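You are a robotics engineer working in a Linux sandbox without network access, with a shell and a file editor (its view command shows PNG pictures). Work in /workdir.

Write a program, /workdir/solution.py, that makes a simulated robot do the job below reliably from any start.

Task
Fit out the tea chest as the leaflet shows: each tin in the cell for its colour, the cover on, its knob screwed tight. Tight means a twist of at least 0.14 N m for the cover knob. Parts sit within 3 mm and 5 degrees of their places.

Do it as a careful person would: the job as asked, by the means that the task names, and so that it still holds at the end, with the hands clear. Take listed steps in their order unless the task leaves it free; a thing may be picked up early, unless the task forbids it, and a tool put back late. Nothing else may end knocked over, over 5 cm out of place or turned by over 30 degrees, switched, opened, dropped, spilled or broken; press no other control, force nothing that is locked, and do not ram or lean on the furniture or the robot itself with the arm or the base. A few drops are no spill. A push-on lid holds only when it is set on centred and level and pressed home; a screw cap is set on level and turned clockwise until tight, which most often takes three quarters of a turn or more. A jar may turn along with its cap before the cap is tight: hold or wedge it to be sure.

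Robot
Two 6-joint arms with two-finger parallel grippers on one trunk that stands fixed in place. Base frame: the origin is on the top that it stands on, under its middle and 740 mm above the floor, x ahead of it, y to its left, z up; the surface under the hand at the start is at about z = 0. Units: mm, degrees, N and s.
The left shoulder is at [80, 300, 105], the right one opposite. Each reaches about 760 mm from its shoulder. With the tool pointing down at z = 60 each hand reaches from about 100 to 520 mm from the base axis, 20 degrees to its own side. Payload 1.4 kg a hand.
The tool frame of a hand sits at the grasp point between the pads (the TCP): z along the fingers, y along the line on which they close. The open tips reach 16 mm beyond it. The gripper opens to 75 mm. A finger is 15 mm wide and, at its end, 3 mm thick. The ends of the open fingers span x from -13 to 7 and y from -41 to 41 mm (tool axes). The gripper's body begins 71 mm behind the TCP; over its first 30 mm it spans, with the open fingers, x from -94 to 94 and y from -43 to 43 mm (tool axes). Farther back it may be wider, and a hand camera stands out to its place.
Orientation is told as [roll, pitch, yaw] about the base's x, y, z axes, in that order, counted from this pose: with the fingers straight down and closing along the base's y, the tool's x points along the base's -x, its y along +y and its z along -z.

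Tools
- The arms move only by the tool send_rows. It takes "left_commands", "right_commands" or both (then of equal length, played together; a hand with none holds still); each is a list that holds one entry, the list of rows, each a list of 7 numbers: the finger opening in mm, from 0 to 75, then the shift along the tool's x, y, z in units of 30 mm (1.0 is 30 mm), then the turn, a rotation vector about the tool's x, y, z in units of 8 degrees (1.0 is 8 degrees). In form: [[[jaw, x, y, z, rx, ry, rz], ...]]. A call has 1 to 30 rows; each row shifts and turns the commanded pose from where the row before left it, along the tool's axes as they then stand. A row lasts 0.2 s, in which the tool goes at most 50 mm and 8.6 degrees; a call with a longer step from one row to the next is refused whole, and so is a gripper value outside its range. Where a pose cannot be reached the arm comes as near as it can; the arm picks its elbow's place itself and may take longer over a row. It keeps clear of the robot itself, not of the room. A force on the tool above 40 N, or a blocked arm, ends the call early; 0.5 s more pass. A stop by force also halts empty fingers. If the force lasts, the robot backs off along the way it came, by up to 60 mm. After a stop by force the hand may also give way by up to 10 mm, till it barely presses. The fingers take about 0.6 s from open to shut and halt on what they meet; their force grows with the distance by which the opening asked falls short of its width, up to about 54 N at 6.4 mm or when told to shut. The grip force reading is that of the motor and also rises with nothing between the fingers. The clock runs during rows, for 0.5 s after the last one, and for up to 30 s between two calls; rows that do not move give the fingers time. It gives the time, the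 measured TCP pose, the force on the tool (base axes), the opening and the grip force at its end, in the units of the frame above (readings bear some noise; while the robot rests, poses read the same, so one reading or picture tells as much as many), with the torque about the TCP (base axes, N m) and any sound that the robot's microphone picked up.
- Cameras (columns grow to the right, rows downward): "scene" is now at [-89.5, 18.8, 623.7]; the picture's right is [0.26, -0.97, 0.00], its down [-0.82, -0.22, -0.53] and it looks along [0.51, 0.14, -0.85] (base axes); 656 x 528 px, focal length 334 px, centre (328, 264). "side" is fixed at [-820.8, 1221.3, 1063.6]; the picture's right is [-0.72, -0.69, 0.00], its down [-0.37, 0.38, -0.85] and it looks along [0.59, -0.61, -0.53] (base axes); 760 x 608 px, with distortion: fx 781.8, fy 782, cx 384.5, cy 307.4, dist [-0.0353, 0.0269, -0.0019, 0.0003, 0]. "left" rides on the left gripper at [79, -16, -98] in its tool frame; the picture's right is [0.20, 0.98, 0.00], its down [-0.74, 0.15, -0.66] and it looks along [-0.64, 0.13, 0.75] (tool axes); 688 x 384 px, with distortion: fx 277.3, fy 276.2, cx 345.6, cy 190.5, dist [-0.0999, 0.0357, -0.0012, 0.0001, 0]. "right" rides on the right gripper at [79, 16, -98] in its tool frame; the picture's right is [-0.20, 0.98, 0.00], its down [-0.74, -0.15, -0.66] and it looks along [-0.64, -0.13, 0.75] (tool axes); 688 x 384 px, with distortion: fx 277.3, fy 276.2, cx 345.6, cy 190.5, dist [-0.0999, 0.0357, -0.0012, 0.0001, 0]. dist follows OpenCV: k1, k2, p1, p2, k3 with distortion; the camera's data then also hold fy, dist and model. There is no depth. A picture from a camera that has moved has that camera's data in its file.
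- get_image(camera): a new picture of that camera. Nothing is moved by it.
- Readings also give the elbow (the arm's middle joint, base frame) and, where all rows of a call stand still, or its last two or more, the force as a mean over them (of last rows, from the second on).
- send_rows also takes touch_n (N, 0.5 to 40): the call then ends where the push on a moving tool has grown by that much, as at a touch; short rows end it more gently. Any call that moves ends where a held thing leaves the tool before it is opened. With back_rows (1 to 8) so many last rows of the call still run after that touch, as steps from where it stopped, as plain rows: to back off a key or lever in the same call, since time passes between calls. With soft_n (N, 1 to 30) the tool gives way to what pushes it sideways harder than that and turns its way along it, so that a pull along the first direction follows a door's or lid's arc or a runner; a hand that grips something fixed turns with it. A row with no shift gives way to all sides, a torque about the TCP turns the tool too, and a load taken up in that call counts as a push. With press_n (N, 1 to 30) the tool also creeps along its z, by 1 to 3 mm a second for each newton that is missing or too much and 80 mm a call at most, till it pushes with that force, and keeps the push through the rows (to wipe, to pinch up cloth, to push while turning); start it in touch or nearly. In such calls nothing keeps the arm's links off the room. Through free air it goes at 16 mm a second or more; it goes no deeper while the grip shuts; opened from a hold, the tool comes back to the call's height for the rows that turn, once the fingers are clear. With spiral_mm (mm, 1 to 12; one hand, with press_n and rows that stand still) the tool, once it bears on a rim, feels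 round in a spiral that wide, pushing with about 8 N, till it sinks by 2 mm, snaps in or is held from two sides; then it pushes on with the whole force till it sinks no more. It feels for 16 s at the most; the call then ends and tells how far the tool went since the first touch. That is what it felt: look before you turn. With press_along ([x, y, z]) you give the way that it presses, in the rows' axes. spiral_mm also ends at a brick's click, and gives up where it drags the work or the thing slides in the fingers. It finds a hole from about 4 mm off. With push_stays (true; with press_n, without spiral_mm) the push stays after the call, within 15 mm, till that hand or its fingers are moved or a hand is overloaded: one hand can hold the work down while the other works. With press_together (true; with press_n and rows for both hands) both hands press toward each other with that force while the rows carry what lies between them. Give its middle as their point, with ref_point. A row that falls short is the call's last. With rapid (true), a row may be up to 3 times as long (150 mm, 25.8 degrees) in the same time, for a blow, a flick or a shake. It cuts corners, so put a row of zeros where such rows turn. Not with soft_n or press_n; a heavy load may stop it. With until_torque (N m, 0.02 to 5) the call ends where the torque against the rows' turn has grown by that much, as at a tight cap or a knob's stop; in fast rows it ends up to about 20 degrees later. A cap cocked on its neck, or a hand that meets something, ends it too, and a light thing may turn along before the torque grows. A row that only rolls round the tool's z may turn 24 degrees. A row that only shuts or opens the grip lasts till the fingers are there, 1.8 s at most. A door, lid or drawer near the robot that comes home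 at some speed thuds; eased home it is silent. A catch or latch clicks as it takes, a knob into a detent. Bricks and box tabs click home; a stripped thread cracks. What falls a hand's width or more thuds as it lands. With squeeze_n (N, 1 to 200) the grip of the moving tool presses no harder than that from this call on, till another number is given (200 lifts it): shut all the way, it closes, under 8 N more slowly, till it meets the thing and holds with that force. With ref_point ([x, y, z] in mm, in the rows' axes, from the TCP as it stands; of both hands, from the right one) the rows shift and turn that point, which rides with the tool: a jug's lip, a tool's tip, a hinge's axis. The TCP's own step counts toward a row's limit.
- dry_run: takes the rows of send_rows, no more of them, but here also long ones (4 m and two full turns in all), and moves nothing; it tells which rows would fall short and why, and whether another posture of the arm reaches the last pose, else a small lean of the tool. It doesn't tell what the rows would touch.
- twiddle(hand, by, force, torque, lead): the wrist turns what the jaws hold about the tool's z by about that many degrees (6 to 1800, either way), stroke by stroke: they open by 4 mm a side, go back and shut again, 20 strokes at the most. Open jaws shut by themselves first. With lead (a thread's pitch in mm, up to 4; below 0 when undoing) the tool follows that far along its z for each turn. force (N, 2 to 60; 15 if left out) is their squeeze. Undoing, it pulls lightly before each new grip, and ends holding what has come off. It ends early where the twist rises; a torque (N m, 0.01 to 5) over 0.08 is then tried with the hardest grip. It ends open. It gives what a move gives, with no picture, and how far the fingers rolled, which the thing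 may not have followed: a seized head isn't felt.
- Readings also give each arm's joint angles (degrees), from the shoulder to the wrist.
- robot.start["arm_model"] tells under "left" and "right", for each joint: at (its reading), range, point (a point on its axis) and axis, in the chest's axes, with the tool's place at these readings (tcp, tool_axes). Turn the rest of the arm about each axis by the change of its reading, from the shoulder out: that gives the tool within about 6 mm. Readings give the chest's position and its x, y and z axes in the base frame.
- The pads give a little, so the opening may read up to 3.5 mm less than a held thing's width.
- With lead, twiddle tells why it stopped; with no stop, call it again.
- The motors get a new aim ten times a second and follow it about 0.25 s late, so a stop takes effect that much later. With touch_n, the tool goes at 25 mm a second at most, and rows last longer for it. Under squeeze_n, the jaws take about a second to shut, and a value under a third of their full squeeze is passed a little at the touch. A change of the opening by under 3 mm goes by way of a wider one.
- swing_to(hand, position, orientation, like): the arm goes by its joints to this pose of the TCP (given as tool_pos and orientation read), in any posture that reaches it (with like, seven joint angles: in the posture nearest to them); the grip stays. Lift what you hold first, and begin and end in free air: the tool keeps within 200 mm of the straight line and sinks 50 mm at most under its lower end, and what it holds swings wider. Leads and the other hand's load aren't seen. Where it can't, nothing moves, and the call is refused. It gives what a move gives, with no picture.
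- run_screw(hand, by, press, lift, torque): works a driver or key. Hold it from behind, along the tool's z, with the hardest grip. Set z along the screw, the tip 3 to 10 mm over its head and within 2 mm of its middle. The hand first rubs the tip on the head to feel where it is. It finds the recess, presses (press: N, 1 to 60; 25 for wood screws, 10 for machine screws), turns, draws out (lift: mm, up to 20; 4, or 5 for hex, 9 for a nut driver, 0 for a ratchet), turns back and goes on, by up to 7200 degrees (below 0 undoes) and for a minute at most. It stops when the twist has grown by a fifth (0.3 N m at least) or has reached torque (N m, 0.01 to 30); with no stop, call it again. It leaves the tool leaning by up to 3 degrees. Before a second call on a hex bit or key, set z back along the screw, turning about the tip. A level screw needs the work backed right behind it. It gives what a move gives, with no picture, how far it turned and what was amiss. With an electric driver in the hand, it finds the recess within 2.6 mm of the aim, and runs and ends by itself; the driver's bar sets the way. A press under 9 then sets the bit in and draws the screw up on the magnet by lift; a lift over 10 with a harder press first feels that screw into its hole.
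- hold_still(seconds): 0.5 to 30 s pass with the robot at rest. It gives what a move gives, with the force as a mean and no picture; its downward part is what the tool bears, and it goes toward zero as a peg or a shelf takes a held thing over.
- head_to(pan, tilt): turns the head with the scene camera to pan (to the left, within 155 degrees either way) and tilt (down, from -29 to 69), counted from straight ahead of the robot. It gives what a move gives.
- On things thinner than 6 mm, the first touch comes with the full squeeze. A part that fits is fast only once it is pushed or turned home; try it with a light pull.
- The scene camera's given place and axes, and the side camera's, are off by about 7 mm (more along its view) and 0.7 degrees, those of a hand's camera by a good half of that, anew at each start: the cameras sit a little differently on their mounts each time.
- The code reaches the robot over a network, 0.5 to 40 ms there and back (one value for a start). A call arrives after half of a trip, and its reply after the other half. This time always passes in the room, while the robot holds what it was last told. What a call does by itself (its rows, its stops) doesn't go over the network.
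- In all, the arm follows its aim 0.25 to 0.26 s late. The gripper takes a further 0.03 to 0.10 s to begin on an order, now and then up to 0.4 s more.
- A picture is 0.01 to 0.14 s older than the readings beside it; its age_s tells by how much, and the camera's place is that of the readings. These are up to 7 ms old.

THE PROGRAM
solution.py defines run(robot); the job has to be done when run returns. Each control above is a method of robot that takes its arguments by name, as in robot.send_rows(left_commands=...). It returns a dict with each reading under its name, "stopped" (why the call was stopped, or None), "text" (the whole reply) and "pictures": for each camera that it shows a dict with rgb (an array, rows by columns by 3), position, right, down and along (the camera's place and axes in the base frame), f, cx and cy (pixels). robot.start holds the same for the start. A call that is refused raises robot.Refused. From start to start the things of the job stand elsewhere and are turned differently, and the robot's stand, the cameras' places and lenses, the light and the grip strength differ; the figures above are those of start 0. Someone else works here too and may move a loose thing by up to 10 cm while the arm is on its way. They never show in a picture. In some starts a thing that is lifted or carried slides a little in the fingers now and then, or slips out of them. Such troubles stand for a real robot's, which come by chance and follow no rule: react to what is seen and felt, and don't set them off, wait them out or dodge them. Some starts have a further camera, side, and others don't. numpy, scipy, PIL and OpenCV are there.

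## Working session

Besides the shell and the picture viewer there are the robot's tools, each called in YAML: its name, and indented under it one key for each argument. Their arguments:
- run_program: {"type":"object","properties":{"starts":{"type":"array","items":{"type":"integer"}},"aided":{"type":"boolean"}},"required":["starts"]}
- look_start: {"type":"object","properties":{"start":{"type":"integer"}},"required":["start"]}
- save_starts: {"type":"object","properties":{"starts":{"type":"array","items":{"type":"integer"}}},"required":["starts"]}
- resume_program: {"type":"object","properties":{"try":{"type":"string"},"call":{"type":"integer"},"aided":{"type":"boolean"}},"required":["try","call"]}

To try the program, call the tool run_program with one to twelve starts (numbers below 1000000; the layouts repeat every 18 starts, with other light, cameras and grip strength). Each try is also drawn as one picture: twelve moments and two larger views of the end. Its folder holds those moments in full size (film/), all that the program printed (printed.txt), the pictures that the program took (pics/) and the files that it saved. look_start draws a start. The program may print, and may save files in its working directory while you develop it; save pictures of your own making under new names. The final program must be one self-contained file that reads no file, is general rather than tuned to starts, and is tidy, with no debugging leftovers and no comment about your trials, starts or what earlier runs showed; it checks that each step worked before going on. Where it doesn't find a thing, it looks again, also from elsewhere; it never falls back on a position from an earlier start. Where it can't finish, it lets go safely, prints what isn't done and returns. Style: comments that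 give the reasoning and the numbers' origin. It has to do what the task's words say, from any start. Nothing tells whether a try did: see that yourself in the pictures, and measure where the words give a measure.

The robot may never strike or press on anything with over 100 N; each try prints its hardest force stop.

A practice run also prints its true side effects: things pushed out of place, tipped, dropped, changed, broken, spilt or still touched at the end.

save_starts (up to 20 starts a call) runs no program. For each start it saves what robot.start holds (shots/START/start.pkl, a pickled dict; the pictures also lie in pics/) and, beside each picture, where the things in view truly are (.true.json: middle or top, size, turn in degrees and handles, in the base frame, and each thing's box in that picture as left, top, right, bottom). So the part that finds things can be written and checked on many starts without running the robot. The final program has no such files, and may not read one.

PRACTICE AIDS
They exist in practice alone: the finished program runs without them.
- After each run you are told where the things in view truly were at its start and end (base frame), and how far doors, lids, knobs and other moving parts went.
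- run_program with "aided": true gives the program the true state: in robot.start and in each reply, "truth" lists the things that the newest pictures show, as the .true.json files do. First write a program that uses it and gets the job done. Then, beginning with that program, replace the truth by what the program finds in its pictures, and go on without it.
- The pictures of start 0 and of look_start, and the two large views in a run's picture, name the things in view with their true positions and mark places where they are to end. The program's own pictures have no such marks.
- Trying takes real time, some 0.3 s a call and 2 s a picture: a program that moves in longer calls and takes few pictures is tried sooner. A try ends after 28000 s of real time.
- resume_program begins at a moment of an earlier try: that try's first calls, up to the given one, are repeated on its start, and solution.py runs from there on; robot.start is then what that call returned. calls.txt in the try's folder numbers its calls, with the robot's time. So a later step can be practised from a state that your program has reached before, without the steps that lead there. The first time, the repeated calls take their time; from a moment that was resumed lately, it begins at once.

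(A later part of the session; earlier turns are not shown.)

```bash
cd /workdir && cat src/00_head.py src/10_geometry.py src/20_kinematics.py src/42_hand.py
```

```text
"""Fit out the tea chest in the leaflet's order: dividers, tins, cover, knob.

Units are mm, degrees, N and s. A pose is a 4 x 4 matrix in the base frame.
"""
import collections
import contextlib
import copy
import functools
import itertools
import math

import cv2
import numpy as np
from scipy.ndimage import gaussian_filter1d, maximum_filter1d
from scipy.optimize import least_squares
from scipy.sparse.csgraph import dijkstra
from scipy.spatial import ConvexHull, KDTree
from scipy.spatial.transform import Rotation
# ---------------------------------------------------------------- geometry

X, Y, Z = np.eye(3)


def spin(vector):
    """The rotation matrix of a rotation vector given in degrees."""
    return cv2.Rodrigues(np.radians(np.asarray(vector, float)))[0]


def spin_of(matrix):
    """The rotation vector of a matrix, in degrees."""
    sine = np.array([matrix[2, 1] - matrix[1, 2], matrix[0, 2] - matrix[2, 0],
                     matrix[1, 0] - matrix[0, 1]]) / 2
    if length(sine) < 1e-3 and np.trace(matrix) > 0:  # OpenCV rounds tiny turns to zero
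        return np.degrees(sine)
    return np.degrees(cv2.Rodrigues(np.ascontiguousarray(matrix))[0].ravel())


def length(vector):
    return np.sqrt(np.einsum("...i,...i->...", vector, vector))


def unit(vector):
    vector = np.asarray(vector, float)
    return vector / (length(vector)[..., None] + 1e-12)


def heading(vector):
    return math.degrees(math.atan2(vector[1], vector[0]))


def angle_between(a, b):
    return math.degrees(math.acos(np.clip(unit(a) @ unit(b), -1, 1)))


def frame(position=(0, 0, 0), axes=None):
    pose = np.eye(4)
    pose[:3, 3] = position
    if axes is not None:
        pose[:3, :3] = axes
    return pose


def inverse(pose):
    return frame(-pose[:3, 3] @ pose[:3, :3], pose[:3, :3].T)


def carry(pose, points):
    """Points given in a pose's own axes, in the axes that the pose is given in."""
    return np.asarray(points, float) @ pose[:3, :3].T + pose[:3, 3]


def nudged(pose, change):
    """A pose after a shift and a turn (six numbers), both in its own axes."""
    return pose @ frame(change[:3], spin(change[3:6]))


def change_between(a, b):
    """The change that nudges pose a into pose b."""
    step = inverse(a) @ b
    return np.r_[step[:3, 3], spin_of(step[:3, :3])]


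def raised(pose, height):
    return frame(height * Z) @ pose


def drawn_off(tool, distance):
    """A tool's pose moved upward in the plane of its pads, the way that it leaves a hold."""
    return frame(distance * unit(Z - tool[2, 1] * tool[:3, 1])) @ tool


def circle(count, first=0.0, last=360.0):
    """Unit vectors in the x-y plane, spread evenly over an arc."""
    angles = np.radians(first + (last - first) * (np.arange(count) + 0.5) / count)
    return np.c_[np.cos(angles), np.sin(angles), np.zeros(count)]


class Solid:
    """A box, or a cylinder along z, given by its middle and its half sizes."""

    def __init__(self, middle, half, is_round=False):
        self.middle = np.array(middle, float)
        self.half = np.array(half, float)
        self.is_round = is_round

    def distance(self, points):
        """How far points are from the surface; negative inside."""
        local = np.abs(points - self.middle)
        if self.is_round:
            over = np.stack([np.hypot(local[..., 0], local[..., 1]) - self.half[0],
                             local[..., 2] - self.half[2]], -1)
        else:
            over = local - self.half
        return length(np.maximum(over, 0)) + np.minimum(over.max(-1), 0)

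    def hides(self, eye, points, grow):
        """Whether the solid, grown on all sides, cuts the lines from an eye to points."""
        start, way, half = eye - self.middle, points - eye + 1e-9, self.half + grow
        ends = np.array([(-half - start) / way, (half - start) / way])
        enter, leave = ends.min(0).max(-1), ends.max(0).min(-1)
        if self.is_round:
            square = (way[..., :2] ** 2).sum(-1)
            nearest = -(way[..., :2] @ start[:2]) / square
            spread = nearest ** 2 - (start[:2] @ start[:2] - half[0] ** 2) / square
            spread = np.sqrt(np.maximum(spread, 0))
            enter, leave = np.maximum(enter, nearest - spread), np.minimum(leave, nearest + spread)
        return np.maximum(enter, 0) < np.minimum(leave, 1)

    def skin(self, gap=20.0):
        """Points on the surface, at most about a gap apart."""
        steps = [np.linspace(-1, 1, int(2 * half / gap) + 2) for half in self.half]
        if self.is_round:
            points = np.vstack([circle(12) + z * Z for z in steps[2]] + [Z, -Z])
        else:
            points = np.array(list(itertools.product(*steps)))
            points = points[np.abs(points).max(1) == 1]
        return self.middle + points * self.half


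class Hull:
    """The convex solid around some corners."""

    def __init__(self, corners):
        self.corners = np.array(corners, float)
        self.faces = ConvexHull(self.corners).equations

    def distance(self, points):
        return (points @ self.faces[:, :3].T + self.faces[:, 3]).max(-1)

    def hides(self, eye, points, grow):
        rate = (points - eye) @ self.faces[:, :3].T + 1e-9
        crossing = (grow - self.faces[:, :3] @ eye - self.faces[:, 3]) / rate
        return (np.where(rate < 0, crossing, 0).max(-1, initial=0)
                < np.where(rate > 0, crossing, 1).min(-1, initial=1))
# ---------------------------------------------------------------- the arm's build
# Link lengths and joint ranges are those of robot.start["arm_model"]. The right arm and
# hand mirror the left ones; side is 1 for left and -1 for right.

LOWEST = np.array([-148.0, -88, 2, -88, 2, -118])
HIGHEST = np.array([173.0, 118, 175, 88, 178, 118])
UPPER_ARM, FOREARM, WRIST = 264.0, np.array([245.0, 0, 60]), 74.0
WRIST_TO_TCP = np.array([44.0, 0, 166.3])  # in the tool's axes
TOOL_AHEAD = np.array([[0, 0, 1.0], [0, 1, 0], [-1, 0, 0]])
TOOL_DOWN = np.diag([-1.0, 1, -1])
REST = np.array([0.0, -40, 105, 75, 90, 0])  # the hand high and drawn in
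SWEEP = np.array([7, 7, 6, 4, 3, 2.0])  # about how many mm the hand goes for a degree of each joint
STIFFNESS = np.radians([80, 80, 80, 10, 10, 10])  # of the joints, N m a degree, from force and lag
ROW_UNITS = np.array([30.0, 30, 30, 8, 8, 8])  # the mm and degrees that a 1 in a row stands for
OPEN, TIP = 75.0, 16.0  # the full opening; how far the tips reach beyond the TCP


def shoulder(side):
    return np.array([60.0, 300.0 * side, 105.0])


def links(side, joints):
    """A point on each joint's axis, these axes, and the tool's pose."""
    hinges = (-side * Z, Y, Y, Y, side * Z, -side * X)
    reaches = (20 * X, UPPER_ARM * Z, FOREARM, WRIST * X, 0 * X, 0 * X)
    point, axes, points, directions = shoulder(side), np.eye(3), [], []
    for hinge, reach, angle in zip(hinges, reaches, joints - np.array([0, 0, 90, 0, 90, 0])):
        points.append(point)
        directions.append(axes @ hinge)
        axes = axes @ spin(hinge * angle)
        point = point + axes @ reach
    axes = axes @ TOOL_AHEAD
    return np.array(points), np.array(directions), frame(point + axes @ WRIST_TO_TCP, axes)


def tool_pose(side, joints):
    return links(side, joints)[2]


def levers(side, joints, point=None):
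    """How far a point on the tool (the TCP if none) goes for one degree of each joint."""
    points, axes, tool = links(side, joints)
    return np.radians(np.cross(axes, (tool[:3, 3] if point is None else point) - points)).T


def joints_for(side, pose):
    """The elbow-up joint angles for a pose, whatever their ranges; None beyond reach."""
    wrist = carry(pose, -WRIST_TO_TCP) - shoulder(side)
    swing = heading(wrist)
    rest = spin(-swing * Z) @ pose[:3, :3] @ TOOL_AHEAD.T  # pitch, then yaw, then roll
    pitch = (math.atan2(-rest[2, 0], rest[0, 0]) + math.pi / 2) % math.tau - math.pi / 2
    yaw = math.degrees(math.asin(np.clip(rest[1, 0], -1, 1)))
    roll = math.degrees(math.atan2(-rest[1, 2], rest[1, 1]))
    out = math.hypot(*wrist[:2]) - 20 - WRIST * math.cos(pitch)
    up = wrist[2] + WRIST * math.sin(pitch)
    fore = math.hypot(*FOREARM)
    cosine = (out ** 2 + up ** 2 - UPPER_ARM ** 2 - fore ** 2) / (2 * UPPER_ARM * fore)
    if abs(cosine) > 1:
        return None
    bend = math.acos(cosine)
    lift = math.degrees(math.atan2(out, up)
                        - math.atan2(fore * math.sin(bend), UPPER_ARM + fore * cosine))
    elbow = math.degrees(bend + math.atan2(FOREARM[2], FOREARM[0]))
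    return np.array([-side * swing, lift, elbow, math.degrees(pitch) - lift - elbow + 90,
                     90 + side * yaw, -side * roll])


def leeway(joints):
    """How many degrees are left to the nearest end of a joint's range."""
    if joints is None:
        return -99.0
    # The elbow is straight at 14 degrees; near that, the arm can't follow a line.
    return min((joints - LOWEST).min(), (HIGHEST - joints).min(), joints[2] - 25)


def load_torques(points, axes, tool, load):
    """The N m on each joint of a load, given as its middle in the tool's axes and its weight."""
    arms = carry(tool, load[:3]) - points
    return 1e-3 * load[3] * (arms[:, 0] * axes[:, 1] - arms[:, 1] * axes[:, 0])


def weight_torques(points, axes, tool):
    """The N m that the links' weight puts on each joint. The masses are rough guesses for
    an arm of this size: they only shape the sag, whose size is fitted."""
    middles = np.array([points[1], points[1:3].mean(0), points[2:4].mean(0), points[4],
                        points[4] + 20 * tool[:3, 2], points[4] + tool[:3, :3] @ [15, 0, 70]])
    masses = np.triu(np.tile([0.1, 1.4, 1.0, 0.45, 0.35, 0.7], (6, 1)))
    moments = masses @ middles - masses.sum(1)[:, None] * points
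    return 9.81e-3 * (moments[:, 0] * axes[:, 1] - moments[:, 1] * axes[:, 0])


def camera_mount(side):
    """The hand camera's stated pose in the tool's axes."""
    axes = np.array([[0.2027 * side, 0.9792, 0], [-0.7387, 0.153 * side, -0.6564],
                     [-0.6428, 0.1329 * side, 0.7544]]).T
    return frame([78.6, -16.3 * side, -98.0], spin(spin_of(axes)))
@functools.cache
def hand_shape(side, opening):
    """The hand's solids, and points on its skin, in the tool's axes."""
    # A finger is a wedge. At each of these z it spans x from..to and is so thick.
    sections = ((TIP, -8, 6, 3), (-14, -33, 7, 7), (-41, -62, 8, 18), (-53, -97, 8, 23), (-73, -97, 8, 23))
    solids, skin = [], []
    for finger in (1, -1):
        rings = np.array([[(x, finger * (opening / 2 + y), z)
                           for x, y in ((far, 0), (near, 0), (far, thick / 2), (near, thick), (far / 2, thick),
                                        (far / 3, thick), (far / 6, thick), (0.75 * far, 0.75 * thick))]
                          for z, far, near, thick in sections])
        for ring, following, count, dots in zip(rings, rings[1:], (9, 3, 2, 1), (5, 8, 8, 8)):
            solids.append(Hull(np.vstack([ring[:5], following[:5]])))
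            skin += list(np.linspace(ring[:dots], following[:dots], count, endpoint=False))
    body = [Solid((-45, 0, -86), (52, 44, 15)),
            Solid((-44, 0, -135), (33, 33, 35), is_round=True),  # the grip's motor
            Solid((86, -17 * side, -99), (18, 18, 16)),          # the camera
            Solid((30, -10 * side, -111), (40, 10, 10))]         # its stalk
    return solids + body, np.vstack(skin + [solid.skin(37) for solid in body])


class Hand(Thing):
    """The gripper; its pose is the tool's."""

    # The fingers' outline as the hand's own camera sees it, y counted outward from the pad:
    # two corners along the pad's far edge, then three along the finger's back.
    OUTLINES = {1: ((-7.6, 0, 15.7), (-40.9, 0, -30), (7.2, 1.55, 14.1), (7.8, 6.0, -13.8), (8.7, 18.4, -46.2)),
                -1: ((-9.6, 0, 14.8), (-34.0, 0, -30), (7.85, 2.05, 13.1), (7.9, 6.9, -14.2), (8.0, 19.9, -45.6))}
    colour = (None, (0, 1), (0.001, 0.4))

    def __init__(self, side, opening, pose):
        solids, self.points = hand_shape(side, round(opening))
        super().__init__("hand", pose, solids)
        self.side, self.opening = side, opening

    def facing_marks(self, eye):
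        rows = []
        for finger, corners in self.OUTLINES.items():
            out = finger * self.side
            corners = (np.array(corners) + self.opening / 2 * Y) * [1, out, 1]
            for first, way in ((0, -out), (2, out), (3, out)):
                a, b = corners[first:first + 2]
                rows.append(line_marks(a + 0.06 * (b - a), b - 0.06 * (b - a), way * Y, DARK_INSIDE, 3.0))
        return np.vstack(rows)


def rod(name, a, b, radius):
    """A cylinder from one point to another."""
    way = unit(b - a)
    across = unit(np.cross(way, [0.1, 1, 0.01]))
    pose = frame((a + b) / 2, np.array([across, np.cross(way, across), way]).T)
    return Thing(name, pose, [Solid((0, 0, 0), (radius, radius, length(b - a) / 2), is_round=True)])
```

```bash
cd /workdir && awk -F'[][ ]' '$2>=268 && $2<=420' runs/038_start91/log.txt | grep -v "   rub\|swing\|   down\|settle" | cut -c1-190 | head -70
```

```text
[272 389] chest [-0.04 -0.29 -0.67  0.26 -0.26  0.  ] 269 0.92 [0.05 0.05 0.05 0.05 0.06 0.04]
[272 389] refit short divider 2 [ 0.  -0.2  0.   0.   0.   0.4] 25 merit 0.60 share 1.00 exposed 0.24 lines 0 [1.]
[272 389] CHECKPOINT short divider 2 real 452 cpu 118 mem 378
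[272 389] plan short divider 3 11 3.2 left home tilt 5 [35.  0. 20.] [-31. -13. 133.  55.  97.  59.] [44. 18. 97. 57. 95. 43.]
[277 396] refit short divider 3 [-0.5 -0.4  0.1 -0.9  0.   0.1] 95 merit 0.91 share 0.91 exposed 1.00 lines 0 [0.91]
[277 396]    neighbours True gin 0.00 0.00 cov 0.35 0.59
[280 398]    neighbours False gin 1.00 0.03
[280 398] SETBACK the ginger tin isn't where it was expected [([248.0, 415.0, 27.0], -90.0, 0), ([338.0, 115.0, 37.0], -180.0, 0), ([338.0, 171.0, 37.0], -180.0, 0)]
[281 400] CHECKPOINT recover real 458 cpu 119 mem 378
[294 421]   borne ginger tin [178. 256.  35.] 0 [2 1 0] [0.85 0.81 0.78] [0.91 0.71 0.88] [1 1 1] -> 0.74
[294 421] spot ginger tin ('0.74', array([179., 261.,  35.]), array([-0.1 , -0.14,  0.98]))
[294 421] plan short divider 3 11 3.3 left home tilt 5 [35.  0. 20.] [-30. -12. 132.  55.  97.  59.] [44. 18. 97. 57. 95. 43.]
[300 430] refit short divider 3 [-0.3 -0.3  0.3 -0.1  0.1  0.2] 96 merit 0.92 share 0.92 exposed 1.00 lines 0 [0.92]
[300 430]    neighbours True gin 0.00 0.00 cov 0.34 0.59
[303 433]    neighbours False gin 1.00 0.03
[303 433] SETBACK the ginger tin isn't where it was expected [([248.0, 415.0, 27.0], -90.0, 0), ([338.0, 115.0, 37.0], -180.0, 0), ([338.0, 171.0, 37.0], -180.0, 0)]
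[304 435] CHECKPOINT recover real 478 cpu 122 mem 378
[318 454]   borne ginger tin [178. 260.  35.] 0 [1 2 0] [0.91 0.85 0.83] [0.85 0.79 0.68] [1.   1.   0.92] -> 0.69
[318 454] spot ginger tin ('0.69', array([183., 258.,  35.]), array([-0.25, -0.  ,  0.97]))
[318 454] plan short divider 3 11 10.3 left home tilt 10 [31.  0. 20.] [ -22.  -15.  137.   52.  102. -112.] [39. 30. 83. 71. 85. 38.]
[323 463] refit short divider 3 [-1.7 -0.9 -0.5 -1.   0.1 -0.1] 76 merit 0.73 share 0.73 exposed 1.00 lines 0 [0.73]
[323 463]    neighbours True gin 0.16 0.39 cov 0.69 0.87
[326 465]    neighbours False gin 1.00 0.08
[326 465] SETBACK the ginger tin isn't where it was expected [([248.0, 415.0, 27.0], -90.0, 0), ([338.0, 115.0, 37.0], -180.0, 0), ([338.0, 171.0, 37.0], -180.0, 0)]
[327 467] CHECKPOINT recover real 499 cpu 126 mem 378
[341 484]   borne ginger tin [178. 260.  35.] 0 [2 0 1] [0.92 0.75 0.72] [0.8  0.85 0.87] [1 1 1] -> 0.74
[341 484] spot ginger tin ('0.74', array([183., 258.,  36.]), array([-0.25, -0.01,  0.97]))
[341 484] plan short divider 3 11 11.0 left home tilt 15 [38.  0. 19.] [-22. -18. 136.  53. 106.  67.] [ 47.  12. 105.  49. 103.  47.]
[347 496] refit short divider 3 [-1.6 -1.1 -0.3 -1.1  0.   0. ] 93 merit 0.89 share 0.89 exposed 1.00 lines 0 [0.89]
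[347 496]    neighbours True gin 0.00 0.00 cov 0.38 0.60
[350 498]    neighbours False gin 1.00 0.03
[350 498] SETBACK the ginger tin isn't where it was expected [([248.0, 415.0, 27.0], -90.0, 0), ([338.0, 115.0, 37.0], -180.0, 0), ([338.0, 171.0, 37.0], -180.0, 0)]
[351 500] CHECKPOINT recover real 518 cpu 129 mem 378
[364 521]   borne ginger tin [182. 256.  35.] 0 [2 1 0] [0.84 0.79 0.79] [0.69 0.81 0.77] [0.84 1.   1.  ] -> 0.67
[364 521] spot ginger tin ('0.67', array([184., 257.,  36.]), array([-0.25, -0.01,  0.97]))
[375 536]   borne ginger tin [182. 256.  35.] 0 [3 4 2 1] [0.98 0.9  0.84 0.79] [0.78 0.75 0.69 0.81] [1.   1.   0.84 1.  ] -> 0.70
[375 536] spot ginger tin ('0.70', array([186., 256.,  36.]), array([-0.25, -0.01,  0.97]))
[375 536] plan short divider 3 11 16.0 left home tilt 5 [33.  0. 20.] [-37.  -6. 129.  58.  89.  53.] [40. 26. 88. 66. 88. 40.]
[381 547] refit short divider 3 [-1.4 -0.3 -0.6 -0.2 -0.1 -0.1] 94 merit 0.90 share 0.90 exposed 1.00 lines 0 [0.9]
[381 547]    neighbours True gin 0.00 0.00 cov 0.28 0.49
[384 549]    neighbours False gin 1.00 0.02
[384 549] SETBACK the ginger tin isn't where it was expected [([248.0, 415.0, 27.0], -90.0, 0), ([338.0, 115.0, 37.0], -180.0, 0), ([338.0, 171.0, 37.0], -180.0, 0)]
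[385 551] CHECKPOINT recover real 546 cpu 133 mem 378
[397 569]   borne ginger tin [178. 256.  35.] 0 [1 2 0] [0.85 0.79 0.75] [0.76 0.62 0.87] [1.   0.54 1.  ] -> 0.66
[397 569] spot ginger tin ('0.66', array([183., 257.,  35.]), array([-0.22, -0.02,  0.97]))
[408 589]   borne ginger tin [178. 256.  35.] 0 [3 4 1 2] [0.94 0.91 0.85 0.79] [1.01 0.81 0.76 0.62] [1.   1.   1.   0.54] -> 0.75
[408 589] spot ginger tin ('0.75', array([181., 258.,  35.]), array([-0.16, -0.05,  0.99]))
[408 589] plan short divider 3 11 20.1 left home tilt 10 [31.  0. 20.] [ -22.  -15.  138.   52.  102. -113.] [39. 30. 83. 71. 85. 38.]
[414 600] refit short divider 3 [-3.3 -1.4  0.7 -1.3  0.1  0.1] 74 merit 0.71 share 0.71 exposed 1.00 lines 0 [0.71]
[414 600]    neighbours True gin 0.21 0.53 cov 0.68 0.85
[416 603] at hold [ 0.9 -1.1  0.2  0.1  0.1 -0.2] 28.0
[417 604] gripped 3.2 [-0.2  0.3  0.5 -0.1  0.1 -0.1]
[418 606] CHECKPOINT held short divider 3 real 582 cpu 140 mem 378
```

```bash
cd /workdir && awk -F'[][ ]' '$2>=485 && $2<=530' runs/038_start92/log.txt | cut -c1-210 | head -60
```

```text
[488 651] chest [ 0.92  0.05 -0.21 -0.09 -0.79  0.14] 158 0.81 [0.11 0.07 0.08 0.07 0.12 0.08]
[488 651] refit jasmine tin [ 0.3 -0.4  1.  -0.2 -0.3 -0. ] 87 merit 0.87 share 0.87 exposed 0.75 lines 14 [0.87]
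[488 651] CHECKPOINT jasmine tin real 660 cpu 153 mem 378
[488 651] plan earl grey tin 39 20.8 right home tilt 50 [ 1.  0. 23.] [-105.    5.  140.   48.   52.   73.] [ 21. -25. 148.  12.  73. -13.]
[494 672] refit earl grey tin [-1.   1.9 -0.8 -0.  -1.1 -0. ] 89 merit 0.89 share 0.89 exposed 1.00 lines 10 [0.89 0.89 0.7  0.7 ]
[494 672]    neighbours True
[497 675] settled 2 [0.71 0.22 0.16] [-0.05 -0.24 -0.09]
[498 676] at hold [ 0.  -0.  -0.2  0.2 -0.1 -0.3] 55.0
[499 678] gripped 46.5 [ 0.1 -0.6  0.2 -0.   0.2  0.3]
[500 680] CHECKPOINT held earl grey tin real 691 cpu 164 mem 378
[505 692] SETBACK something holds the right arm back [([334.0, -137.0, 125.0], -37.0, 16)]
[505 692] CHECKPOINT recover real 703 cpu 165 mem 378
[507 693] load earl grey tin [ 1.    1.26 -1.33 -2.91  2.04 -0.  ] 33 0.41 True w 46.2
[507 693] load earl grey tin [-28.1    0.85   1.19  -1.33   6.66   0.  ] 55 0.83 True w 46.2
[507 693] plan earl grey tin 1 11.1 right home tilt 43 [27. -1. 25.] [ 21. -29. 137.  23.  72. -13.] [ 10. -14. 134.  39.  52. -54.]
[512 701] load earl grey tin [-0.48 -0.31 -0.01  0.84 -0.22 -0.  ] 60 0.81 True w 46.2
[512 701] chest [-1.8   0.2   0.14  0.13 -0.1  -0.35] 81 0.66 [0.16 0.2  0.13 0.1  0.1  0.09]
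[514 703] settled 1 [-0.13  0.45  0.08] [ 0.06 -0.22  0.05]
[515 704]    tin [ 0.39  0.84 25.39]
[524 712] settled 7 [-0.67 -3.03 -1.71] [-1.8  -0.16 -0.17]
[525 713]    tin [0.91 3.18 0.38]
```

```bash
cd /workdir && cat src/50_arm.py
```

```text
# ---------------------------------------------------------------- one arm


class Setback(Exception):
    """A step didn't go as planned, perhaps because a thing isn't where it was thought to be."""

    def __init__(self, reason, thing=None):
        super().__init__(reason)
        self.thing = thing


class Missing(Setback):
    def __init__(self, thing):
        super().__init__("the %s isn't where it was expected" % thing.name, thing)


class Calibration:
    """Where the tool and its camera truly are for given joint readings.

    The unknowns, in order: the joints' zeros, the pose of the arm's foot, the pose of the
    camera on the hand, and how far four of the joints sag (degrees per N m). Their sigmas
    follow the robot's description; the usual sag and the gears' play are measured ones.
    """

    USUAL = np.r_[np.zeros(18), 0.05, 0.07, 0.35, 0.85]
    SIGMA = np.r_[[2.2] * 6, 22, 16, 5, 0.8, 0.8, 1.5, 2.5, 2.5, 3.5, [0.3] * 3, 0.04, 0.12, 0.2, 0.3]
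    PLAY = np.array([0.15, 0.05, 0.03, 0.05, 0.07, 0.08])

    def __init__(self, side):
        self.side = side
        self.values, self.load = self.USUAL.copy(), np.zeros(4)
        self.sightings = []  # (posture, the chest's pose, that pose as the camera saw it, weight)
        self.fingers = []    # (the hand's pose as its camera saw it, weight)

    def mount(self):
        return nudged(camera_mount(self.side), self.values[12:18])

    def foot(self):
        stated = frame(shoulder(self.side))
        return nudged(stated, self.values[6:12]) @ inverse(stated)

    def sag(self, joints):
        chain = links(self.side, joints)
        return np.r_[0, self.values[18:], 0] * (weight_torques(*chain) + load_torques(*chain, self.load))

    def tool(self, joints, lean=0.0):
        """lean tells, from -1 to 1, which way each joint last turned."""
        true = joints + self.values[:6] + self.sag(joints) - self.PLAY * lean
        return self.foot() @ tool_pose(self.side, true)

    def joints(self, pose):
        """The readings at which the tool truly has this pose; None beyond reach."""
        true = joints_for(self.side, inverse(self.foot()) @ pose)
        if leeway(true) < -10:
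            return None
        return true - self.values[:6] - self.sag(true - self.values[:6])

    @staticmethod
    def weight(spread, floor):
        return np.linalg.cholesky(np.linalg.inv(spread + np.diag(np.square(floor)))).T

    def misses(self):
        mount = self.mount()
        return np.array([weight @ change_between(chest, self.tool(*posture) @ mount @ seen)
                         for posture, chest, seen, weight in self.sightings])

    def see_fingers(self, view, opening):
        hand, view = Hand(self.side, opening, None), copy.copy(view)
        view.pose, view.screens = np.eye(4), []
        fit = Fit(hand, [view], inverse(camera_mount(self.side)), [4, 4, 4, 0.6, 0.6, 0.6])
        note('fingers', opening, change_between(inverse(camera_mount(self.side)), fit.pose), fit.count, '%.2f' % fit.share, np.sqrt(np.diag(fit.spread)))  #DEV
        if fit.share > 0.5:
            self.fingers.append((fit.pose, self.weight(fit.spread, [0.8, 0.4, 0.8, 0.1, 0.1, 0.1])))

    def solve(self):
        def residuals(values):
            self.values = values
            fingers = [weight @ change_between(np.eye(4), self.mount() @ seen) / len(self.fingers) ** 0.5
                       for seen, weight in self.fingers]
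            return np.r_[self.misses().ravel(), np.ravel(fingers), (values - self.USUAL) / self.SIGMA]

        self.values = least_squares(residuals, self.values, x_scale=self.SIGMA, loss="soft_l1",
                                    f_scale=2.5, max_nfev=6).x


class Arm:
    """Moves one arm and knows its state. All poses are true ones.

    The joints are springs with friction, and the hand gives way by about 5 mm a newton
    sideways and 2 mm a newton upward. So a light push is made by aiming a little beyond
    what is touched, and the readings tell whether the hand got through.
    """

    def __init__(self, robot, name):
        self.robot, self.name = robot, name
        self.side = 1 if name == "left" else -1
        self.calibration = Calibration(self.side)
        self.joints, self.lean = None, np.zeros(6)
        self.load, self.grip = None, None  # what is held, and its pose in the tool's axes
        self.read(robot.start)
        self.start_afresh()
        # How far each joint trails its aim, turning up and turning down; learnt on the way.
        self.drag = np.array([[0.3, 0.65, 0.6, 0.35, 0.4, 0.4], [0.3, 0.7, 0.55, 0.35, 0.4, 0.4]])
        self.jaw = OPEN

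    def start_afresh(self):
        """At the start and after a stop, rows count from where the arm stands."""
        self.aim = self.joints     # what the motors were last told
        self.wanted = self.joints  # the same without the lead that friction needs
        self.sense = np.zeros(6)   # which way each joint is being led, from -1 to 1
        self.commanded = tool_pose(self.side, self.joints)  # the sum of all rows

    def read(self, reply):
        joints = np.delete(reply[self.name + "_joint angles"], 2)  # the third joint is a dummy
        # The angles come rounded to 0.1 degree; the tool's place, good to 0.1 mm, refines them.
        lever = levers(self.side, joints)
        miss = reply[self.name + "_tool_pos"] - tool_pose(self.side, joints)[:3, 3]
        joints = joints + lever.T @ np.linalg.solve(lever @ lever.T + (0.12 / 0.03) ** 2 * np.eye(3), miss)
        if self.joints is not None:
            moved = np.where(np.abs(joints - self.joints) > 0.11, joints - self.joints, 0)
            self.lean = np.clip(self.lean + moved / Calibration.PLAY, -1, 1)
        self.joints = joints
        self.opening = reply[self.name + "_gripper_width"]
        self.force = np.array(reply.get(self.name + "_mean force", reply[self.name + "_ft_force"]))
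        self.moment = np.array(reply[self.name + "_moment"])
        if self.load:
            self.load.pose = self.tool @ self.grip
        self.reply = reply  #DEV

    @property
    def tool(self):
        return self.calibration.tool(self.joints, self.lean)

    @property
    def is_empty(self):
        """Whether the fingers have shut on nothing. The thinnest part reads 3 mm."""
        return self.opening < 1.5

    @property
    def is_resting(self):
        return np.abs(self.joints - REST)[1:].max() < 4

    @property
    def pace(self):
        """The speed for long ways, in mm/s."""
        return 110 if self.load else 220

    def view(self):
        picture = self.robot.get_image(camera=self.name)["pictures"][self.name]
        view = View(picture, self.tool @ self.calibration.mount())
        view.screens = [Hand(self.side, self.opening, self.tool)]
        keep(self, view, picture)  #DEV
        return view

    def reach(self, pose):
        joints = self.calibration.joints(pose)
        if leeway(joints) < 0:
            raise Setback("a pose is beyond the %s arm's reach" % self.name)
        return joints

    def row_to(self, aim):
        """The next row. The robot reads three decimals, so what they leave out goes into the next one."""
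        row = (change_between(self.commanded, tool_pose(self.side, aim)) / ROW_UNITS).round(3)
        self.aim, self.commanded = aim, nudged(self.commanded, row * ROW_UNITS)
        return [float(self.jaw), *row.tolist()]

    def split(self, a, b):
        """The step from one aim to another, halved until each piece is less than a row's
        50 mm and 8.6 degrees."""
        change = change_between(tool_pose(self.side, a), tool_pose(self.side, b))
        if length(change[:3]) < 49 and length(change[3:]) < 8.5:
            return [b]
        return self.split(a, (a + b) / 2) + self.split((a + b) / 2, b)

    def play(self, aims, **how):
        """Sends joint aims as rows."""
        steps = [step for a, b in zip([self.aim, *aims], aims) for step in self.split(a, b)]
        for first in range(0, len(steps), 30):
            rows = [self.row_to(aim) for aim in steps[first:first + 30]]
            self.heed(self.robot.send_rows(**{self.name + "_commands": [rows]}, **how))

    def anchor(self):
        """The robot's sum of the rows strays from this one by about 0.03 degrees a call.
        A swing to the present aim, which hardly moves the arm, makes the two equal again."""
        if leeway(self.aim) > 1:
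            pose = tool_pose(self.side, self.aim)
            angles = Rotation.from_matrix(pose[:3, :3] @ TOOL_DOWN).as_euler("xyz", degrees=True)
            with contextlib.suppress(self.robot.Refused):  # the next one will do as well
                reply = self.robot.swing_to(hand=self.name, position=pose[:3, 3].tolist(),
                                            orientation=angles.tolist(), like=np.insert(self.aim, 2, 0).tolist())
                self.commanded = pose
                self.heed(reply)

    def heed(self, reply):
        """Reads the reply to a move, and raises a setback if that was cut short or the load is gone."""
        self.read(reply)
        heard(self)  #DEV
        if reply["stopped"] or "short by" in reply["text"]:
            self.start_afresh()
            self.check_load(gone="left the tool" in reply["text"])
            raise Setback("the %s arm %s" % (self.name, reply["stopped"] or "fell short"))
        self.check_load(gone=self.is_empty)

    def check_load(self, gone):
        load = self.load
        if load and gone:
            self.bear(None)
            raise Missing(load)

    def droop(self, posture):
        """By how much the load pulls the joints off their aims."""
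        return load_torques(*links(self.side, posture), self.calibration.load) / STIFFNESS

    def bear(self, load, grip=None):
        self.load, self.grip = load, grip
        self.calibration.load = np.r_[carry(grip, load.solids[0].middle), load.WEIGHT] if load else np.zeros(4)

    def follow(self, postures):
        """Goes through postures, one a row, leading each joint by as much as it trails."""
        aims = []
        for posture in postures:
            self.sense = np.clip(self.sense + (posture - self.wanted) / 0.1, -1, 1)
            self.wanted = posture
            lead = self.sense * np.where(self.sense > 0, *self.drag)
            aims.append(np.clip(posture + lead - self.droop(posture), LOWEST, HIGHEST))
        self.play(aims)

    def move(self, postures, speed):
        """Moves through free air, straight in joint space, at a speed in mm/s."""
        corners = np.array([self.joints, *postures])
        fine = np.vstack([np.linspace(a, b, 4, endpoint=False) for a, b in zip(corners, corners[1:])]
                         + [corners[-1]])
        poses = [tool_pose(self.side, joints) for joints in fine]
        steps = np.array([change_between(a, b) for a, b in zip(poses, poses[1:])])
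        # A row lasts 0.2 s and may turn by 8.6 degrees. The first and last go at half pace.
        rows = np.maximum(length(steps[:, :3]) / (0.2 * speed), length(steps[:, 3:]) / min(7.5, speed / 12))
        clock = np.r_[0, np.cumsum(rows + 1e-9)]
        pace = np.ones(math.ceil(clock[-1] + min(1.0, clock[-1] / 2)))
        pace[[0, -1]] = 0.5
        times = np.cumsum(pace) / pace.sum() * clock[-1]
        self.wanted = self.joints
        self.follow(np.array([np.interp(times, clock, column) for column in fine.T]).T)
        if length(tool_pose(self.side, self.joints)[:3, 3] - poses[-1][:3, 3]) > 14:
            self.relax()
            raise Setback("something holds the %s arm back" % self.name)
        turned = (np.abs(self.sense) == 1) & (np.abs(corners[-1] - corners[0]) > 0.12)
        trail = np.clip((self.aim + self.droop(self.joints) - self.joints) * self.sense, -0.3, 1.3)
        for drag, sense in zip(self.drag, (1, -1)):
            drag += 0.4 * (trail - drag) * (turned & (self.sense == sense))

    def line(self, start, end, count):
        change = change_between(start, end)
        return [self.reach(nudged(start, change * (k + 1) / count)) for k in range(count)]

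    def glide(self, pose, speed=60):
        """Moves the tool along a straight line through free air."""
        start = self.tool
        self.move(self.line(start, pose, 1 + int(length(pose[:3, 3] - start[:3, 3]) / 12)), speed)

    def push(self, poses, rows):
        """Aims through poses, in so many rows each, whatever holds the hand back."""
        poses = [self.calibration.tool(self.wanted), *poses]
        self.follow([joints for a, b in zip(poses, poses[1:]) for joints in self.line(a, b, rows)])

    def settle(self, pose, point, slack, speed=60):
        """Brings a point (in the tool's axes) to within a slack of where a pose has it,
        seen from above. Shoulder and elbow only move in jumps, so the last trims are left
        to the first joint and the wrist."""
        self.glide(pose, speed)
        for _ in range(8):
            tool = self.tool
            miss = carry(pose, point) - carry(tool, point)
            turn = spin_of(pose[:3, :3] @ tool[:3, :3].T)
            if abs(miss[2]) > 1.5 * slack + 0.5 or length(miss) > 5:
                self.glide(pose)
            elif length(miss[:2]) > slack or abs(turn[2]) > 0.4 * slack:
                axes = links(self.side, self.joints)[1]
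                at = carry(tool_pose(self.side, self.joints), point)
                effect = np.vstack([levers(self.side, self.joints, at)[:2], 2 * axes[:, 2]]) * [1, 0, 0, 1, 0, 1]
                trim = np.linalg.solve(effect.T @ effect + 0.1 * np.eye(6), effect.T @ np.r_[miss[:2], 2 * turn[2]])
                self.move([self.joints + trim], speed)
            else:
                break
        note('settled', _, miss, turn)  #DEV
        if length(carry(pose, point) - carry(self.tool, point)) > slack + 4:
            self.relax()
            raise Setback("the %s arm doesn't come to its aim" % self.name)

    def relax(self):
        self.wanted, self.sense = self.joints, np.zeros(6)
        self.play([(self.aim + self.joints) / 2, self.joints])

    def set_jaw(self, opening, **how):
        self.jaw = opening
        self.play([self.aim] * 2, **how)

    def body(self, joints=None, margin=0.0):
        """The arm as things, to hide others or to stand in their way. The first two are its foot."""
        joints = self.joints if joints is None else joints
        points = carry(self.calibration.foot(), links(self.side, joints + self.calibration.values[:6])[0])
        spans = [(points[0] * [1, 1, 0], points[0] + 40 * Z, 52)]
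        for a, b, radius in ((1, 2, 50), (2, 3, 50), (3, 4, 48)):
            over = 35 * unit(points[b] - points[a])
            spans.append((points[a] - over, points[b] + over, radius))
        pieces = [Thing("arm's plate", frame(spans[0][0]), [Solid((0, 0, 0), (38, 102, 4))]),
                  *[rod("arm", *span) for span in spans],
                  Hand(self.side, self.opening, self.calibration.tool(joints))]
        for piece in pieces:
            piece.margin = margin
        return pieces

    def clearances(self, postures, obstacles, opening=None, cargo=None):
        """For each posture, the least distance from the arm, its hand and a cargo (points in
        the tool's axes) to the obstacles."""
        return self.gaps(postures, obstacles, opening, cargo).min(0)

    def gaps(self, postures, obstacles, opening=None, cargo=None):
        skin = hand_shape(self.side, round(self.opening if opening is None else opening))[1]
        if cargo is not None:
            skin = np.vstack([skin, cargo])
        foot, points = self.calibration.foot(), []
        for posture in postures:
            axles, _, tool = links(self.side, posture + self.calibration.values[:6] + self.calibration.sag(posture))
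            points.append(np.vstack([np.linspace(axles[1], axles[2], 7)[4:6],
                                     np.linspace(axles[2], axles[3], 7), axles[4], carry(tool, skin)]))
        points, radii = carry(foot, np.array(points)), np.r_[[48.0] * 10, np.zeros(len(skin))]
        return np.array([(thing.distance(points) - radii).min(1) for thing in obstacles])

    def own_gap(self, posture, opening=OPEN):
        """How far the hand is from where the robot would halt it for coming too near to its
        own upper arm or to a foot. The sizes are fitted to dry_run's verdicts, to within 5 mm."""
        axles, _, tool = links(self.side, posture)
        skin = hand_shape(self.side, round(opening))[1]
        points, along = carry(tool, skin), unit(axles[2] - axles[1])
        beside = points - axles[1] - np.outer(np.maximum((points - axles[1]) @ along, 0), along)
        return min((length(beside) - np.where(skin[:, 0] > 60, 39.5, 48.5)).min(),  # camera, else
                   Solid(axles[0] * [1, 1, 0], (38, 101, 60)).distance(points).min(),
                   Solid(axles[0] * [1, -1, 0], (38, 101, 60)).distance(points).min() - 6)

    def lifted(self, joints, height):
        """A posture with the hand higher. Pointing straight down, the tool can't rise far,
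        so it leans outward, and goes in or out, by as much as it must."""
        tool = self.calibration.tool(joints)
        pivot = carry(tool, self.grip[:3, 3] if self.load else TIP * Z)
        outward = unit((pivot - shoulder(self.side)) * [1, 1, 0])
        for slope, lean in itertools.product((0, -0.3, 0.3, -0.8, 0.8), range(0, 45, 4)):
            moved = frame(pivot + height * (Z + slope * outward), spin(lean * np.cross(outward, Z)))
            higher = self.calibration.joints(moved @ frame(-pivot) @ tool)
            if leeway(higher) > 2 and self.own_gap(higher) > min(10, self.own_gap(joints) + 1):
                return higher
        return joints

    def route(self, goal, obstacles):
        """The shortest way to a posture that keeps 22 mm from each obstacle, or, near its
        ends, nearly as much as these have. None if there is no such way."""
        ends, opening = np.array([self.joints, goal]), max(self.opening, self.jaw)
        cargo = carry(self.grip, self.load.skin()) if self.load else None

        def tips_and_gaps(postures):
            own = [2.5 * self.own_gap(posture, opening) for posture in postures]  # 9 mm will do
            return (np.array([tool_pose(self.side, posture)[:3, 3] for posture in postures]),
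                    np.vstack([self.gaps(postures, obstacles, opening, cargo), own]).T)

        def are_free(postures):
            tips, gaps = tips_and_gaps(postures)
            away = np.maximum(length((tips - end_tips[:, None]) * [1, 1, 0.2]) - 20, 0)
            needed = np.minimum(end_gaps, 0.7 * end_gaps)[:, None] - 2 + 0.3 * away[..., None]
            return (gaps >= needed.min(0, initial=22)).all(1)

        end_tips, end_gaps = tips_and_gaps(ends)
        stops = np.array([self.lifted(end, height) for end in ends for height in (30, 60, 100, 170)]
                         + [np.r_[end[0], REST[1:5], roll] for end in ends for roll in (end[5], 0)])
        dice = np.random.default_rng(0)
        for scattered in (0, 80):  # more stops, strewn about the plain ones, if these don't do
            more = dice.choice(stops, scattered) + dice.normal(size=(scattered, 6)) * 60 / SWEEP
            stops = np.array([stop for stop in (*stops, *more) if leeway(stop) > 0])
            way = shortest_way(np.vstack([ends, stops[are_free(stops)]]), are_free)
            if way:
                return way
        return None


def shortest_way(postures, are_free):
    """From the first posture to the second, by way of others. A leg is only tested once it
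    lies on the shortest way that is left."""
    spans = (postures - postures[:, None]) * SWEEP
    costs = length(spans) + 30

    @functools.cache
    def is_free(a, b):
        return are_free(np.linspace(postures[a], postures[b], 2 + int(np.abs(spans[a, b]).max() / 20))).all()

    for _ in range(150):
        totals, following = dijkstra(costs, indices=1, return_predecessors=True)
        if np.isinf(totals[0]):
            break
        way = [0]
        while way[-1] != 1:
            way.append(following[way[-1]])
        blocked = next((leg for leg in zip(way, way[1:]) if not is_free(*leg)), None)
        if not blocked:
            return list(postures[way[1:]])
        costs[blocked] = costs[blocked[::-1]] = np.inf
    return None
```

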